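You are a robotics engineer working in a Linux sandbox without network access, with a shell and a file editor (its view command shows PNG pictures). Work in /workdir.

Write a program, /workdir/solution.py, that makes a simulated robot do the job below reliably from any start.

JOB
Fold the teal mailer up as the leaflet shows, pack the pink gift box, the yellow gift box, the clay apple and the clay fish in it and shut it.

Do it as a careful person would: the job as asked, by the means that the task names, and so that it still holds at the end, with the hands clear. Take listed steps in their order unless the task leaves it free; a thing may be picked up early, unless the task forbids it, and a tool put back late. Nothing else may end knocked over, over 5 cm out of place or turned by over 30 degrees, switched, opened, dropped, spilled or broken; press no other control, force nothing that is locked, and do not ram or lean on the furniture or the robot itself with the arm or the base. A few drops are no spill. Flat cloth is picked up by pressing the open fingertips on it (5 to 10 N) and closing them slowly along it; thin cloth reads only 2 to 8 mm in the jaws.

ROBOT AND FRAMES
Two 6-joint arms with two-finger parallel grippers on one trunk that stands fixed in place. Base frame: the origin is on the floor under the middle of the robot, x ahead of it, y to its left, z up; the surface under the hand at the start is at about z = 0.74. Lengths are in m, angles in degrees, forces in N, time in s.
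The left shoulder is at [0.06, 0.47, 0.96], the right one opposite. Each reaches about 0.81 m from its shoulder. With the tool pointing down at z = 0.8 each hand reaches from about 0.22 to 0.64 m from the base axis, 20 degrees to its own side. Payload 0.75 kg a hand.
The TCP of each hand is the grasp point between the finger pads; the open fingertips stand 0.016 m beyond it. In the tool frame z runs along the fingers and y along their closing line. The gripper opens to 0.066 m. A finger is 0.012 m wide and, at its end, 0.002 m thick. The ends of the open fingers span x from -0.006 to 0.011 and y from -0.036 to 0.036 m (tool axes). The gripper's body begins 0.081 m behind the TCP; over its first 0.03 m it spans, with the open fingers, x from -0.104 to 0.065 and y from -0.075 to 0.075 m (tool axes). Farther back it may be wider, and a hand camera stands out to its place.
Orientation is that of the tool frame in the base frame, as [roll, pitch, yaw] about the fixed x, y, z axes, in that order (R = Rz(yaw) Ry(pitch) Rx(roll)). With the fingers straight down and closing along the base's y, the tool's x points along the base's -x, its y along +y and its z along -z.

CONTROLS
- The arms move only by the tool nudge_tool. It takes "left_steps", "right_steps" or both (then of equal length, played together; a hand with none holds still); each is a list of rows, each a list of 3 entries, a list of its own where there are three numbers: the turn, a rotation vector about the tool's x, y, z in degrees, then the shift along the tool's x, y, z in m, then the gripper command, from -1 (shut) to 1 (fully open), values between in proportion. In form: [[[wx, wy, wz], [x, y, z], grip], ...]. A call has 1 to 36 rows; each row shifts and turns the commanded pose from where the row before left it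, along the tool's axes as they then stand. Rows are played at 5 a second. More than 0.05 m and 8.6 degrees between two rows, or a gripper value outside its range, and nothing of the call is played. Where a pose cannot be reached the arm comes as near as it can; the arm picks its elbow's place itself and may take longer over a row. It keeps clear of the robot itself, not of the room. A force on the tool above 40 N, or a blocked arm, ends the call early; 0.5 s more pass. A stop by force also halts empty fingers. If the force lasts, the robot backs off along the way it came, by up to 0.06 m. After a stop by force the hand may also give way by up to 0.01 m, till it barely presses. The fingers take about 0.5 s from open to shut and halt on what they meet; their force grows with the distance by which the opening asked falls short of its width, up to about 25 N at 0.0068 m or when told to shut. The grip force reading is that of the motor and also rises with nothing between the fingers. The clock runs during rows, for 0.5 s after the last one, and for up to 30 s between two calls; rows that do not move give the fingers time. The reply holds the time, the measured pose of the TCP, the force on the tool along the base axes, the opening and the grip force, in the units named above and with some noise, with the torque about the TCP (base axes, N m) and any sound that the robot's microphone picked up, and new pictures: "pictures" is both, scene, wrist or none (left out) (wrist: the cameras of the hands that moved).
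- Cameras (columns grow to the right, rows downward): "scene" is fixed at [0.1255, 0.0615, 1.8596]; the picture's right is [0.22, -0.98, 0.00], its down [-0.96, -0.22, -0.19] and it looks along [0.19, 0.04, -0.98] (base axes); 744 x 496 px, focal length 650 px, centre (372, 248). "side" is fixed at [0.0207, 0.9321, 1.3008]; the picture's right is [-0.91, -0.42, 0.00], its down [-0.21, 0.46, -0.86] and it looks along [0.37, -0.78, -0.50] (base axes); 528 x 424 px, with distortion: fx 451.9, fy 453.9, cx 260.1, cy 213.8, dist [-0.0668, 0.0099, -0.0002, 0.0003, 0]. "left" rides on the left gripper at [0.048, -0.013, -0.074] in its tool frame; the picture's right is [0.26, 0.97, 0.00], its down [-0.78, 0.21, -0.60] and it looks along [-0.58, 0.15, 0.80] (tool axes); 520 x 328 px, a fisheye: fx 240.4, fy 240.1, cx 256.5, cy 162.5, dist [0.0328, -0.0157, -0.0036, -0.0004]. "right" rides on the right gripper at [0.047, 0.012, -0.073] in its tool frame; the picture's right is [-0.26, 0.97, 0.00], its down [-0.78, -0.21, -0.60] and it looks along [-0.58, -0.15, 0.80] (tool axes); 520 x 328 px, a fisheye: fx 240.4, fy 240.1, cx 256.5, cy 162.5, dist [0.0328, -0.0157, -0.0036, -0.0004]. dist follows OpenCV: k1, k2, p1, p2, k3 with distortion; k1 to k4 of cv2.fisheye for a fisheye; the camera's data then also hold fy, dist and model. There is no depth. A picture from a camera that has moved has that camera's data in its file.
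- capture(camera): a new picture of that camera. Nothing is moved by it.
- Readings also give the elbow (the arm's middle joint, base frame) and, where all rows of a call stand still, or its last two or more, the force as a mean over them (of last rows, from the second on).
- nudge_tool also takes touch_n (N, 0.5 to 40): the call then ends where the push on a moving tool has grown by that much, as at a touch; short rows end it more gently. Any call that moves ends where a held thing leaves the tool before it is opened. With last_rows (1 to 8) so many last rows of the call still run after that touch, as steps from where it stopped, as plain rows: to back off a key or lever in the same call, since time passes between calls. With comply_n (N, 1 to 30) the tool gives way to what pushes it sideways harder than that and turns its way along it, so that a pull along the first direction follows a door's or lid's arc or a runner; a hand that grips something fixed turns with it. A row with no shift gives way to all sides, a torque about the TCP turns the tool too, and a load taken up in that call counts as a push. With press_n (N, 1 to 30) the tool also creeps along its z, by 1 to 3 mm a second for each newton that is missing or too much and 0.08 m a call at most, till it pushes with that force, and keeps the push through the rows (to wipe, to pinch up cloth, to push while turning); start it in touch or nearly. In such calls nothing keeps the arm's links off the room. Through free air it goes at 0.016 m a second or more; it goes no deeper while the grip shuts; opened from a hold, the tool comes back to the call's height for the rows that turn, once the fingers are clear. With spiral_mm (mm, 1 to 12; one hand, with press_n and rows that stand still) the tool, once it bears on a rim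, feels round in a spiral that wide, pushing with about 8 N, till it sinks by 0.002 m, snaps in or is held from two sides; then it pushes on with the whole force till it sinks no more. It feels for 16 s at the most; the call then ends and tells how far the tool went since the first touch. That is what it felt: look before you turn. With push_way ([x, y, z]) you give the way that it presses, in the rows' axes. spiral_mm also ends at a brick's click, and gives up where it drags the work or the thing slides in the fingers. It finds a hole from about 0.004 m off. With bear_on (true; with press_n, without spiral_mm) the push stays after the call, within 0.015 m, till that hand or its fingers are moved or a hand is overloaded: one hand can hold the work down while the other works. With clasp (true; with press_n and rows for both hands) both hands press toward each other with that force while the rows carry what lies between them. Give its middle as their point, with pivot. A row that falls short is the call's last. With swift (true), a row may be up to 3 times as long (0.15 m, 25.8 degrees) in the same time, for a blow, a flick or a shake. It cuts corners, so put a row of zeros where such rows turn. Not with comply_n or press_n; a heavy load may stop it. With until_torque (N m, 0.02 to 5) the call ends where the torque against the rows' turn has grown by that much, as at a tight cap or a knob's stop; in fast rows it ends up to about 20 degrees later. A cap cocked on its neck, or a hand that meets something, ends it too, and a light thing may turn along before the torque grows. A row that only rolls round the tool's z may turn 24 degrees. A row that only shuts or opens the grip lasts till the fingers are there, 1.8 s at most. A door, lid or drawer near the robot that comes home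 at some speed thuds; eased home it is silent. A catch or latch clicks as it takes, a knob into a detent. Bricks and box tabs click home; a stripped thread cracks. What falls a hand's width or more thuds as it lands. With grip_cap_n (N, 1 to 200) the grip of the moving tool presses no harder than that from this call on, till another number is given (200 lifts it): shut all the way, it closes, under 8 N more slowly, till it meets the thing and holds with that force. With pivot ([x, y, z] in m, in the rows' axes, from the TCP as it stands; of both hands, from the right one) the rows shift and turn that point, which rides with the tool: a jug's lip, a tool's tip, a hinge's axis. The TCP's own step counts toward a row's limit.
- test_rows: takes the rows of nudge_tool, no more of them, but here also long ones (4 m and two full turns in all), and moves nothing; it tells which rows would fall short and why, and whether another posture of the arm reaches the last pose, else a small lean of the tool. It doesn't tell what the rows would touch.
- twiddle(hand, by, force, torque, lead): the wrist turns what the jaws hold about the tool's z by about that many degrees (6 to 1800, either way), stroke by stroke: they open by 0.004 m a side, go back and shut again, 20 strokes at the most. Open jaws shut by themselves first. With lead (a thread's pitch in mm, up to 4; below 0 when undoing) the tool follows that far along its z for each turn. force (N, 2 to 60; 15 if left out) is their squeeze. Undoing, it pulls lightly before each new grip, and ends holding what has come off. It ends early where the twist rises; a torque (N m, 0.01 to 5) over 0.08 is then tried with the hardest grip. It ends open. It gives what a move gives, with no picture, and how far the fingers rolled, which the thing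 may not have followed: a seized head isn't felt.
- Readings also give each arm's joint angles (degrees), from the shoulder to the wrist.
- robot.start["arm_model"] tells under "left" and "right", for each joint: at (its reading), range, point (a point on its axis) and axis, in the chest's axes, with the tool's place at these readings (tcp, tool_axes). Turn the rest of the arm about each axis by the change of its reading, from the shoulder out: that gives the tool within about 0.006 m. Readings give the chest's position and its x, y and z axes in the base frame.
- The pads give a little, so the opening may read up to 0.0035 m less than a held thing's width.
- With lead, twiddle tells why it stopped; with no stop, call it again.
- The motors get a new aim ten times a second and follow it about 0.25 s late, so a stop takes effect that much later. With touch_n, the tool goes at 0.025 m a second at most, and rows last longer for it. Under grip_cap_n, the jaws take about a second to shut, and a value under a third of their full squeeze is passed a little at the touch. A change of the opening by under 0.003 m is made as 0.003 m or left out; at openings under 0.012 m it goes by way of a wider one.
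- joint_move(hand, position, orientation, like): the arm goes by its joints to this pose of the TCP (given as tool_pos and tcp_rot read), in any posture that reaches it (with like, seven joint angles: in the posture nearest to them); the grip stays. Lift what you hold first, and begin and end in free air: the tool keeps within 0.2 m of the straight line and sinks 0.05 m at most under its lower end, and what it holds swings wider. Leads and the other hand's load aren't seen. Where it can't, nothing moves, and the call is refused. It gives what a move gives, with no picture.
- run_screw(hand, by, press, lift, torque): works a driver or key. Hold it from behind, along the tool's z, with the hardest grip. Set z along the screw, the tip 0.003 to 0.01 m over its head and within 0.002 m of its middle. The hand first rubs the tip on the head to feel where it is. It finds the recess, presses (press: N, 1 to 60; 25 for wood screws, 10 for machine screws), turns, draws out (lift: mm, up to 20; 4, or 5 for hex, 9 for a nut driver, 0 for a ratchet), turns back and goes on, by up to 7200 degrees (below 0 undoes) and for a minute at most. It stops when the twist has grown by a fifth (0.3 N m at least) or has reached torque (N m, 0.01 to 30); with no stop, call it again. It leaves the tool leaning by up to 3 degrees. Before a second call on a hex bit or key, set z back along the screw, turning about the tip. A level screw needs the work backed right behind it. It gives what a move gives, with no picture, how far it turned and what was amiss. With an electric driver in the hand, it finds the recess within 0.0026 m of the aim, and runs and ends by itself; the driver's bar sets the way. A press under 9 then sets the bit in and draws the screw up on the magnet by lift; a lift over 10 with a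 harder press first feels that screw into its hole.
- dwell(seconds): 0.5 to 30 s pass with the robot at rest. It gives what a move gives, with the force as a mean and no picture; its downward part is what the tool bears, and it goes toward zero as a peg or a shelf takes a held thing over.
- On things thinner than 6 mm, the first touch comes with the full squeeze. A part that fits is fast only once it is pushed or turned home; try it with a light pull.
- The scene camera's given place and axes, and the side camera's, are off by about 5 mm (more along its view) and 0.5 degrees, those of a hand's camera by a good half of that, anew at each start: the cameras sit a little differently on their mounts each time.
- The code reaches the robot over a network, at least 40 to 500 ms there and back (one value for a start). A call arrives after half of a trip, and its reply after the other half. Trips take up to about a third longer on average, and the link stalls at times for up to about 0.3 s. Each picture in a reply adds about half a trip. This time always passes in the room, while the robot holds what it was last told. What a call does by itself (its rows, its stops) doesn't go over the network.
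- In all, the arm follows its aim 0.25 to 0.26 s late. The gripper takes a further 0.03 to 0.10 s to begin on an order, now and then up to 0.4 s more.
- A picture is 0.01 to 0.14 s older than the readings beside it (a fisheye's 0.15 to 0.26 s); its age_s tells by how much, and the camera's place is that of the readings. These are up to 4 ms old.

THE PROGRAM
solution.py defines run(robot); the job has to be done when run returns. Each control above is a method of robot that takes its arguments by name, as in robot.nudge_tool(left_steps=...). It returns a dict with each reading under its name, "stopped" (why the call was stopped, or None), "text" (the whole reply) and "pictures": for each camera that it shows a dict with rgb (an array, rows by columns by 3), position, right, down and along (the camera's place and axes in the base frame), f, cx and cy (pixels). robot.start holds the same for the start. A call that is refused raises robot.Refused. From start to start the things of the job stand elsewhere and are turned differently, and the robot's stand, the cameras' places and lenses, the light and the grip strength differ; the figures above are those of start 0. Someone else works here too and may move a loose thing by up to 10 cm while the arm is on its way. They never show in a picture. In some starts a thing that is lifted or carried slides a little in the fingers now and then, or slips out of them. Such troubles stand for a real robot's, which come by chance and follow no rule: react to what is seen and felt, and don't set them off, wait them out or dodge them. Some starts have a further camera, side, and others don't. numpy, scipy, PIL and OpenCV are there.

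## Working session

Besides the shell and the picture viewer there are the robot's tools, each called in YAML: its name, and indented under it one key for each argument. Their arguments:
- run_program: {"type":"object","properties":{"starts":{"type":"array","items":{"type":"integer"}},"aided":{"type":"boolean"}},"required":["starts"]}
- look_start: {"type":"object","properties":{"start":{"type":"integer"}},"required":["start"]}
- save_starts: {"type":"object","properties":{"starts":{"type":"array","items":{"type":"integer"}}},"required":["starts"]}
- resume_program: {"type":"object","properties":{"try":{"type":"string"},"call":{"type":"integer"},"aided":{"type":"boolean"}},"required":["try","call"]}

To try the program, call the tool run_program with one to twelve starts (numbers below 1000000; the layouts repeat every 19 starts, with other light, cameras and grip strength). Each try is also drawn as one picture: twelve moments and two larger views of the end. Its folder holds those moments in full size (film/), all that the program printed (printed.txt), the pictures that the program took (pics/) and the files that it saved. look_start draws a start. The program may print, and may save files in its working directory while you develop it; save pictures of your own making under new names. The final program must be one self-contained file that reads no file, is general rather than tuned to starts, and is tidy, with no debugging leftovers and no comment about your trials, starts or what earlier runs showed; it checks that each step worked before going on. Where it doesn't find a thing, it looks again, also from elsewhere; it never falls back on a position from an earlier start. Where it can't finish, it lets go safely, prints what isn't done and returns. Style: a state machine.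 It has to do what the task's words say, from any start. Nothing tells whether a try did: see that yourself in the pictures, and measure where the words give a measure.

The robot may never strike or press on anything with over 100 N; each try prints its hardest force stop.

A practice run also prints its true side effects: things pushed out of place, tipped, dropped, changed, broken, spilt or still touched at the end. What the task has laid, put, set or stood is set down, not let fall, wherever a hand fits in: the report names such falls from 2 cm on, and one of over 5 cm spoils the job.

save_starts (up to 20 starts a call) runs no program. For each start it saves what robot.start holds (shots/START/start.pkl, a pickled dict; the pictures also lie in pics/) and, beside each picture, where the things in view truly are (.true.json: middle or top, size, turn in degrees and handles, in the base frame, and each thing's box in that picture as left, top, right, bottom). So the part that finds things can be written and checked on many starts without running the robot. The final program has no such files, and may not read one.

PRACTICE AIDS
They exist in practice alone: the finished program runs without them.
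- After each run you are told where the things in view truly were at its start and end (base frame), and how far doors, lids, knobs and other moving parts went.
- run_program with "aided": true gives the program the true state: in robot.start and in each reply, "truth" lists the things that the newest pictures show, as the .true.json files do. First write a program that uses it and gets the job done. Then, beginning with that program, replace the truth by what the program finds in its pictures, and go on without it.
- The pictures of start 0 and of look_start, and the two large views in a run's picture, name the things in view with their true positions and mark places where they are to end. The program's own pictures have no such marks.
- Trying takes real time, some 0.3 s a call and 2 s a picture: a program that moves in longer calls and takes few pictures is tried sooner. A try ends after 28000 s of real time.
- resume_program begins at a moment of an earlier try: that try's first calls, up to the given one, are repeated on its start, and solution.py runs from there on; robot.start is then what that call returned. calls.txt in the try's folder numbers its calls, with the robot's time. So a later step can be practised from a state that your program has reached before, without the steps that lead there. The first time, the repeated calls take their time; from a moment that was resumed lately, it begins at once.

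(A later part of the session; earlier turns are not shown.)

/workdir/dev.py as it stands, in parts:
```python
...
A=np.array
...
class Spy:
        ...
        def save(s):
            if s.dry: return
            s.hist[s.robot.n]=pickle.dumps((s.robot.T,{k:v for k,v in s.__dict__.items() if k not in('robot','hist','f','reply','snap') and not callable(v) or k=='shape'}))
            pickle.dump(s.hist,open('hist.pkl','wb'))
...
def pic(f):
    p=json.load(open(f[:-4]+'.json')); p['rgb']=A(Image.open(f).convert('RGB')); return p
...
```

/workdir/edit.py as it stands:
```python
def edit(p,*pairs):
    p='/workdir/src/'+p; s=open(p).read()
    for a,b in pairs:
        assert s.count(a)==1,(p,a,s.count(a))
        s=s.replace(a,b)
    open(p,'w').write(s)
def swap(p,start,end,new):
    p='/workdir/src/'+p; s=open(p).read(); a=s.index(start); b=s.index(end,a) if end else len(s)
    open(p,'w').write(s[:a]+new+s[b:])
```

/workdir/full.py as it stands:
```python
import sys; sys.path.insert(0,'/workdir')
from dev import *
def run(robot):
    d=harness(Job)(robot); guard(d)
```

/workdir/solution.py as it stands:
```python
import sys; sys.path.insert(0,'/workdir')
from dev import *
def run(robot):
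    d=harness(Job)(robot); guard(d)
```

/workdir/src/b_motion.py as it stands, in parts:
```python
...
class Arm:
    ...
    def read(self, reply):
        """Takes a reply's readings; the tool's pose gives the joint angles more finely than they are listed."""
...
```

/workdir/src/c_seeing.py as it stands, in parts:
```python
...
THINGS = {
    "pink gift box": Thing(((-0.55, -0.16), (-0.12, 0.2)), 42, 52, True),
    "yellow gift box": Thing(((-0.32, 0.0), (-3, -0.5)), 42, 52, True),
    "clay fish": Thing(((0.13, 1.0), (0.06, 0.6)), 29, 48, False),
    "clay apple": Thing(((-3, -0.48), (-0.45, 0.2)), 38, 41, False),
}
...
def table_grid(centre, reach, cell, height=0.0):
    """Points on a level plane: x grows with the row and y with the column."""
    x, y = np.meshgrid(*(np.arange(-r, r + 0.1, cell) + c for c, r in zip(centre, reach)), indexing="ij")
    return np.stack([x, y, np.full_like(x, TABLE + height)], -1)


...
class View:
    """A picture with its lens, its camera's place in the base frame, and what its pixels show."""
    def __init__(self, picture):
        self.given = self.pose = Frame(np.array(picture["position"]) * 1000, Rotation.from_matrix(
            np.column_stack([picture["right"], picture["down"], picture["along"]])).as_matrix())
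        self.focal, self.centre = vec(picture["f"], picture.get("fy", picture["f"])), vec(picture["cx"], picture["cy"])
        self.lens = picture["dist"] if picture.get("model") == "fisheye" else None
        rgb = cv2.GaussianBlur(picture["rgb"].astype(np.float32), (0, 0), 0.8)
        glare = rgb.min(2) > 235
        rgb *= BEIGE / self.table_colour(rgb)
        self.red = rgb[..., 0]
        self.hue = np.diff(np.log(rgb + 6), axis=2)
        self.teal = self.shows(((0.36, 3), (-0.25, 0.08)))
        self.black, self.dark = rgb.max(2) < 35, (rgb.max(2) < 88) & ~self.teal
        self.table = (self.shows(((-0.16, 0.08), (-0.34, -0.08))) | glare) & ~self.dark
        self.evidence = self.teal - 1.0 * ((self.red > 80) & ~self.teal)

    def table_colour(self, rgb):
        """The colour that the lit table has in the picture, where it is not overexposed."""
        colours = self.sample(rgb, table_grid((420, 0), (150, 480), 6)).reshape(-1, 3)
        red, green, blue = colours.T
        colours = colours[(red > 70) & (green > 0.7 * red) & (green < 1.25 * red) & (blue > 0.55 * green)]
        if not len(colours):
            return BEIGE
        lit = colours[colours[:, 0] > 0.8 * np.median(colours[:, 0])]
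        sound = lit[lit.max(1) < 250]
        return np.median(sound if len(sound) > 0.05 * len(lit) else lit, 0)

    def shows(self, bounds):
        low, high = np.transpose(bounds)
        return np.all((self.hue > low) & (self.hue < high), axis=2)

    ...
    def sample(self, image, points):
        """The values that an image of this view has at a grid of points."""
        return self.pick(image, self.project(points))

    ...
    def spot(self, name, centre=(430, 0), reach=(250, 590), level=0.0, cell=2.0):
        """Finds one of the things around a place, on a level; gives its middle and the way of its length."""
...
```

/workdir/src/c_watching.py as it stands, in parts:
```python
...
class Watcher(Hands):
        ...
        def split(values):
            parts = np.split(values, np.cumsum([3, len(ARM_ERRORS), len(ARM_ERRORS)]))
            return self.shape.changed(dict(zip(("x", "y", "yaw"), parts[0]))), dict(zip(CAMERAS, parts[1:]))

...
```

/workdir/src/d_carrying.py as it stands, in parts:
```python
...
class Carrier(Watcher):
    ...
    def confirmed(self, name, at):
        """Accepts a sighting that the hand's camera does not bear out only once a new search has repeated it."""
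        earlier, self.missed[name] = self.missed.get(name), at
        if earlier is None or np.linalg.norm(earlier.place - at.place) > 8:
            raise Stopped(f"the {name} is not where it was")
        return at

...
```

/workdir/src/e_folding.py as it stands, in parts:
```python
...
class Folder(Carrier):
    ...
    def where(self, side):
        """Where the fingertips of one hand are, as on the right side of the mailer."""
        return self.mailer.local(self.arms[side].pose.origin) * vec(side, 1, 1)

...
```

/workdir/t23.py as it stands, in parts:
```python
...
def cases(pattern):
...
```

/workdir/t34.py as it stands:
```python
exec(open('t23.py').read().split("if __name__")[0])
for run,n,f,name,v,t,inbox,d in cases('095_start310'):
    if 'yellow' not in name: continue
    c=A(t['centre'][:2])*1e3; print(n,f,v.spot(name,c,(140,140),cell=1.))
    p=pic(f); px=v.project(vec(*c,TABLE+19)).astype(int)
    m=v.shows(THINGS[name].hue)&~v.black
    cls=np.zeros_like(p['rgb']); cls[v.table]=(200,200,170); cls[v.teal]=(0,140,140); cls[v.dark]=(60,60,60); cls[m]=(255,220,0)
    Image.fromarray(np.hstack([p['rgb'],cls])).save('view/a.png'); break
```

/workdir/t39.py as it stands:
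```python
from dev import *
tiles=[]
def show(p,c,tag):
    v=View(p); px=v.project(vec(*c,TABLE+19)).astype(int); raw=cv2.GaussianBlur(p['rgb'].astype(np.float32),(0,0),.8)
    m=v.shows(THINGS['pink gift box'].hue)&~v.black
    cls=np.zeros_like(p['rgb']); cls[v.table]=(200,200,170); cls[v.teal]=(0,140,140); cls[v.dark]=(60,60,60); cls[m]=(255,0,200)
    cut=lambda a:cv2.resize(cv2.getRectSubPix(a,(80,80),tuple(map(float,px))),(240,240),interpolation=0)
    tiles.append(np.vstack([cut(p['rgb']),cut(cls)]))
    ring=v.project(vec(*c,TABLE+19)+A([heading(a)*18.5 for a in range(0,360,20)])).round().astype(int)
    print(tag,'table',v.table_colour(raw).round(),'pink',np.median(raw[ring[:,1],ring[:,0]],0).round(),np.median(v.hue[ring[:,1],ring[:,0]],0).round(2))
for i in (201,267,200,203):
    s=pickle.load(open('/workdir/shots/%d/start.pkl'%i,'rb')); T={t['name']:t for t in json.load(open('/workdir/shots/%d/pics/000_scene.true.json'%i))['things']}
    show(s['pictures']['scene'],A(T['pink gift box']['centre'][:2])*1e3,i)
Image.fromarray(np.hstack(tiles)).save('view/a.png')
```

View /workdir/view/a.png

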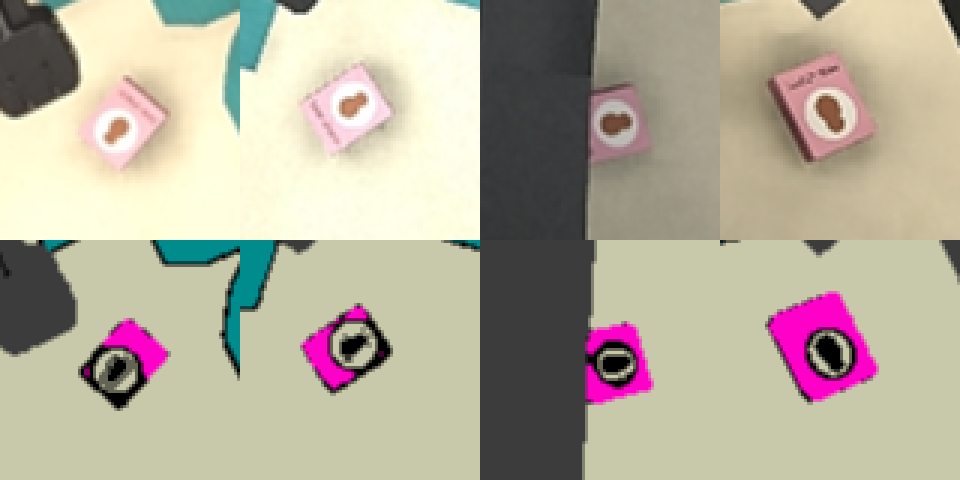

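```bash
cd /workdir; python3 - <<'P'
from edit import *
edit('c_seeing.py',("""        rgb = cv2.GaussianBlur(picture["rgb"].astype(np.float32), (0, 0), 0.8)
""","""        rgb = picture["rgb"].astype(np.float32)
        rgb[..., 0] *= np.where(rgb[..., 0] < 252, 1.0, 1.1)       # overexposed red is truly brighter than it reads
        rgb = cv2.GaussianBlur(rgb, (0, 0), 0.8)
"""))
P
python3 t39.py; cp view/a.png view/b.png; (python3 t29.py 200 280 > /tmp/new29.txt; diff /tmp/old29.txt /tmp/new29.txt) & (python3 t23.py 091 095 > /tmp/new23.txt; diff /tmp/old23.txt /tmp/new23.txt | grep '^>' ); wait; sed -i "s/m=v.shows(THINGS\[name\].hue)/m=(v.shows(THINGS[name].hue)|v.shows(THINGS['pink gift box'].hue))/" t34.py; python3 t34.py; python3 - <<'P'
from PIL import Image
a,b=Image.open('/workdir/view/a.png'),Image.open('/workdir/view/b.png'); c=Image.new('RGB',(1040,328+480)); c.paste(a,(0,0)); c.paste(b,(0,328)); c.save('/workdir/view/c.png')
P
```

```text
201 table [243. 226. 189.] pink [248. 207. 205.] [-0.21 -0.01]
267 table [237. 230. 201.] pink [227. 207. 192.] [-0.17 -0.12]
200 table [167. 162. 141.] pink [127. 102. 101.] [-0.1  -0.03]
203 table [214. 200. 167.] pink [197. 151. 145.] [-0.13 -0.1 ]
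> 91_start242 46 059_right.png pink gift box  [-2.3, -3.4] 0
> 91_start242 58 075_right.png pink gift box  [-4.3, -2.4] -1
> 91_start242 369 415_right.png pink gift box  [-4.3, -2.9] -1
> 91_start242 439 487_left.png clay fish  [1.3, -2.9] -2
> 91_start242 452 500_left.png clay fish box [0.4, -1.8] -1
> 91_start247 422 471_left.png clay apple  [-2.7, 1.6] 82
> 91_start247 443 492_left.png clay fish  [-3.2, 1.7] 1
> 91_start255 31 041_right.png pink gift box  [-2.6, -0.2] 0
> 91_start263 31 037_left.png clay fish  [1.6, 3.0] 0
46 /workdir/runs/095_start310/pics/056_right.png Sighting(place=array([ 268.90002441, -259.30004883,  740.        ]), heading=26.56505012512207)
```

View /workdir/view/c.png

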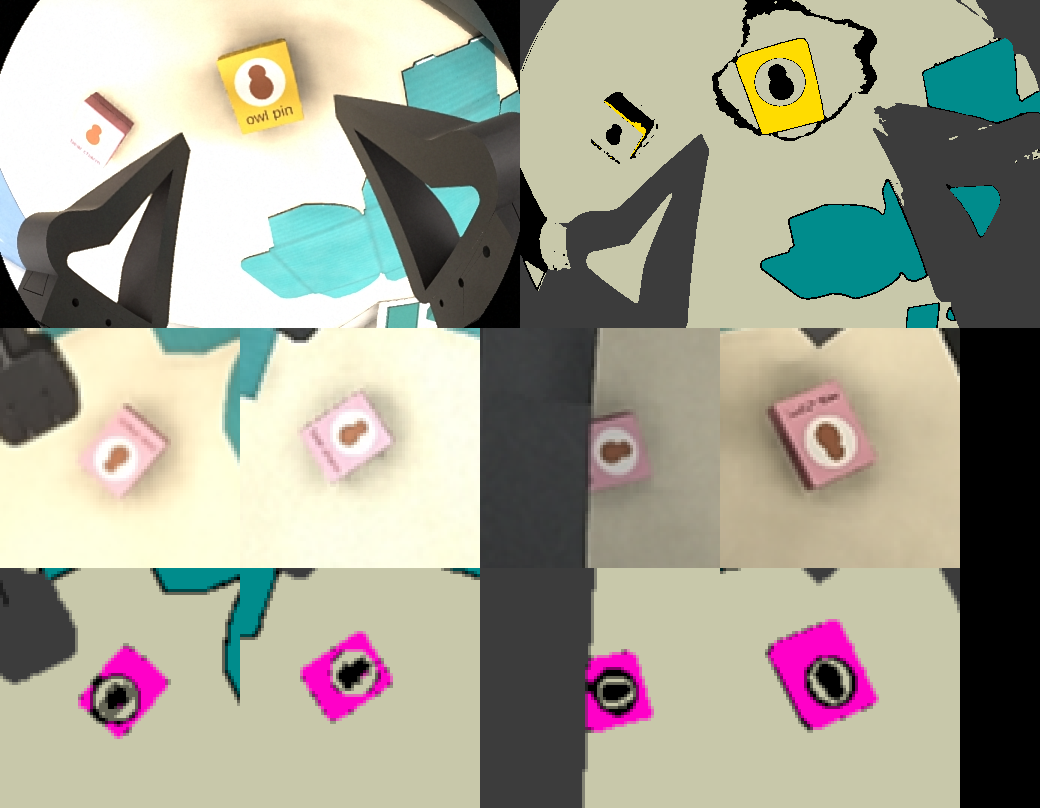

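```bash
cd /workdir; python3 - <<'P'
from edit import *
edit('c_seeing.py',("        glare = rgb.min(2) > 235\n","        glare = rgb[..., 0] > 250\n"))
P
(python3 t29.py 200 280 > /tmp/new29.txt; diff /tmp/old29.txt /tmp/new29.txt) & (python3 t23.py 091 095 > /tmp/new23.txt; grep None /tmp/new23.txt ); wait; python3 t34.py
cat > t40.py <<'P'
"""spot() on artificially brightened or darkened hover pictures"""
exec(open('t23.py').read().split("if __name__")[0])
N=Counter()
for pat in sys.argv[1:]:
  for run,n,f,name,v,t,inbox,d in cases(pat):
    if inbox: continue
    p=pic(f); raw=p['rgb'].astype(float); level=v.table_colour(raw.astype(np.float32))[0]
    if level>245: continue
    for target in (110,260,290,320):
        p['rgb']=np.clip(raw*target/level,0,255).astype(np.uint8); w=View(p); w.pose=v.pose
        c=A(t['centre'][:2])*1e3; at=w.spot(name,c+(5,-3),(140,140),cell=1.)
        N[name,target,'none' if at is None else 'off' if np.linalg.norm(at.place[:2]-c)>6 else 'ok']+=1
for name in THINGS: print(name,*['%d: %d/%d/%d'%(tg,N[name,tg,'ok'],N[name,tg,'off'],N[name,tg,'none']) for tg in (110,260,290,320)],sep='   ')
P
python3 t40.py 095_start30
```

```text
95_start310 60 072_right.png yellow gift box  None None
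95_start310 74 088_right.png yellow gift box  None None
95_start310 102 120_right.png yellow gift box  None None
46 /workdir/runs/095_start310/pics/056_right.png Sighting(place=array([ 268.90002441, -259.30004883,  740.        ]), heading=26.56505012512207)
pink gift box   110: 31/2/0   260: 31/2/0   290: 31/2/0   320: 28/0/5
yellow gift box   110: 26/3/0   260: 26/3/0   290: 26/3/0   320: 22/0/7
clay fish   110: 23/0/0   260: 23/0/0   290: 23/0/0   320: 18/0/5
clay apple   110: 19/1/0   260: 19/1/0   290: 19/1/0   320: 13/1/6
```

```bash
cd /workdir; cat > t41.py <<'P'
exec(open('t23.py').read().split("if __name__")[0])
tiles=[]
for run,n,f,name,v,t,inbox,d in cases('095_start310'):
    if 'yellow' not in name: continue
    c=A(t['centre'][:2])*1e3; p=pic(f); rgb=p['rgb'].astype(np.float32); rgb[...,0]*=np.where(rgb[...,0]<252,1,1.1); rgb=cv2.GaussianBlur(rgb,(0,0),.8)
    w=View(p); col=w.sample(rgb,table_grid((420,0),(150,480),6)).reshape(-1,3); r,g,b=col.T
    col=col[(r>70)&(g>.7*r)&(g<1.25*r)&(b>.55*g)]; lit=col[col[:,0]>.8*np.median(col[:,0])]; so=lit[lit.max(1)<250]; so2=col[(col.max(1)<250)&(col[:,0]>170)]
    print(n,f[-13:],v.spot(name,c,(140,140),cell=1.) is not None,len(col),len(lit),len(so),np.median(so,0).round(),len(so2),np.median(so2,0).round(),w.table_colour(rgb).round())
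    m=v.shows(THINGS[name].hue)&~v.black
    cls=np.zeros_like(p['rgb']); cls[v.table]=(200,200,170); cls[v.teal]=(0,140,140); cls[v.dark]=(60,60,60); cls[m]=(255,220,0); tiles.append(np.hstack([p['rgb'],cls]))
Image.fromarray(tiles[1]).save('view/a.png')
P
python3 t41.py
```

```text
46 056_right.png True 3631 1876 104 [224. 215. 192.] 116 [219. 213. 186.] [224. 215. 192.]
60 072_right.png False 2307 1796 73 [237. 218. 187.] 157 [223. 209. 182.] [280. 255. 254.]
74 088_right.png False 2504 1808 72 [236. 215. 185.] 141 [226. 211. 182.] [280. 255. 254.]
88 104_right.png True 4049 2695 914 [83. 77. 70.] 100 [216. 207. 186.] [83. 77. 70.]
102 120_right.png False 2615 1807 65 [238. 216. 185.] 143 [221. 209. 182.] [280. 255. 254.]
```

View /workdir/view/a.png

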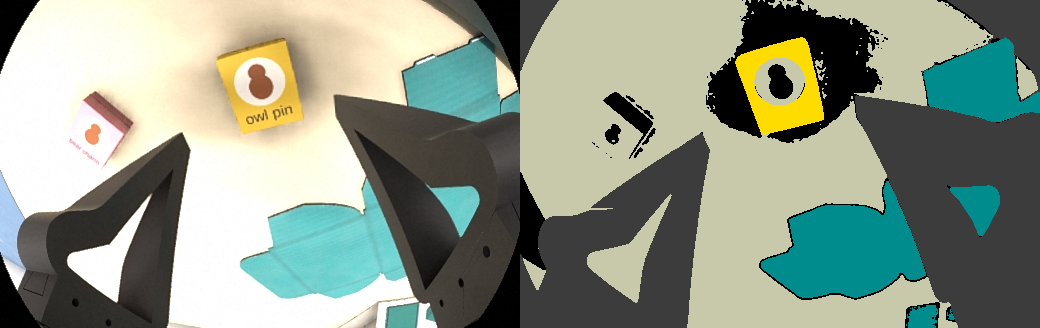

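```bash
cd /workdir; python3 - <<'P'
from edit import *
edit('c_seeing.py',("""        lit = colours[colours[:, 0] > 0.8 * np.median(colours[:, 0])]
        sound = lit[lit.max(1) < 250]
        return np.median(sound if len(sound) > 0.05 * len(lit) else lit, 0)
""","""        lit = colours[colours[:, 0] > 0.65 * np.percentile(colours[:, 0], 80)]
        sound = lit[lit.max(1) < 250]
        tint = np.median(sound if len(sound) >= 20 else lit, 0)
        return tint * np.median(lit[:, 0]) / tint[0]
"""),('''"""The colour that the lit table has in the picture, where it is not overexposed."""''','''"""The colour that the lit table has in the picture; the tint is taken where it is not overexposed."""'''))
P
python3 t41.py; (python3 t29.py 200 280 > /tmp/new29.txt; diff /tmp/old29.txt /tmp/new29.txt) & (python3 t23.py 091 095 > /tmp/new23.txt; grep None /tmp/new23.txt; wc -l /tmp/old23.txt /tmp/new23.txt ) & python3 t40.py 095_start30; wait; cat t27.py | head -30
```

```text
46 056_right.png True 3631 1876 104 [224. 215. 192.] 116 [219. 213. 186.] [280. 269. 240.]
60 072_right.png True 2307 1796 73 [237. 218. 187.] 157 [223. 209. 182.] [280. 261. 229.]
74 088_right.png True 2504 1808 72 [236. 215. 185.] 141 [226. 211. 182.] [280. 262. 226.]
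88 104_right.png True 4049 2695 914 [83. 77. 70.] 100 [216. 207. 186.] [280. 271. 245.]
102 120_right.png True 2615 1807 65 [238. 216. 185.] 143 [221. 209. 182.] [280. 266. 232.]
  180 /tmp/old23.txt
  175 /tmp/new23.txt
  355 total
pink gift box   110: 31/2/0   260: 31/2/0   290: 31/2/0   320: 31/2/0
yellow gift box   110: 25/3/0   260: 25/3/0   290: 25/3/0   320: 25/3/0
clay fish   110: 23/0/0   260: 23/0/0   290: 23/0/0   320: 23/0/0
clay apple   110: 19/1/0   260: 19/1/0   290: 19/1/0   320: 18/1/1
"""per source line: mean and spread of the position error and the largest force, over the runs given"""
import sys,re,glob,numpy as np,collections
D=collections.OrderedDict()
for pat in sys.argv[1:]:
  for f in sorted(glob.glob('/workdir/runs/%s*/log.txt'%pat)):
    last=None;k=0
    for l in open(f):
        w=l.split()
        if len(w)<3 or not w[0].isdigit() or ':' not in w[1]: continue
        k=k+1 if w[1]==last else 0; last=w[1]
        if 'STOPPED' in l: continue
        for h,p,e,F in re.findall(r'([RL])\[([^]]*)\] e\[([^]]*)\] F\[([^]]*)\]',l):
            D.setdefault((w[1],k),[]).append(eval(e)+(np.linalg.norm(eval(F)),))
for k,v in D.items():
    v=np.array(v)
    if len(v)>3 and (np.abs(v[:,:3]).max()>11 or v[:,3].max()>30): print(k[0],k[1],len(v),'e',v[:,:3].mean(0).round().astype(int),'sd',v[:,:3].std(0).round().astype(int),'max',np.abs(v[:,:3]).max(0).astype(int),'F%.0f/%.0f'%(v[:,3].mean(),v[:,3].max()))
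A=np.vstack([v for k,v in D.items() if k[0].startswith(('hold_wall:10','hover'))]); print(A.mean(0).round(1),A.std(0).round(1))
```

```bash
cd /workdir
./bk; cp full.py solution.py
```

```text
next run 96
```

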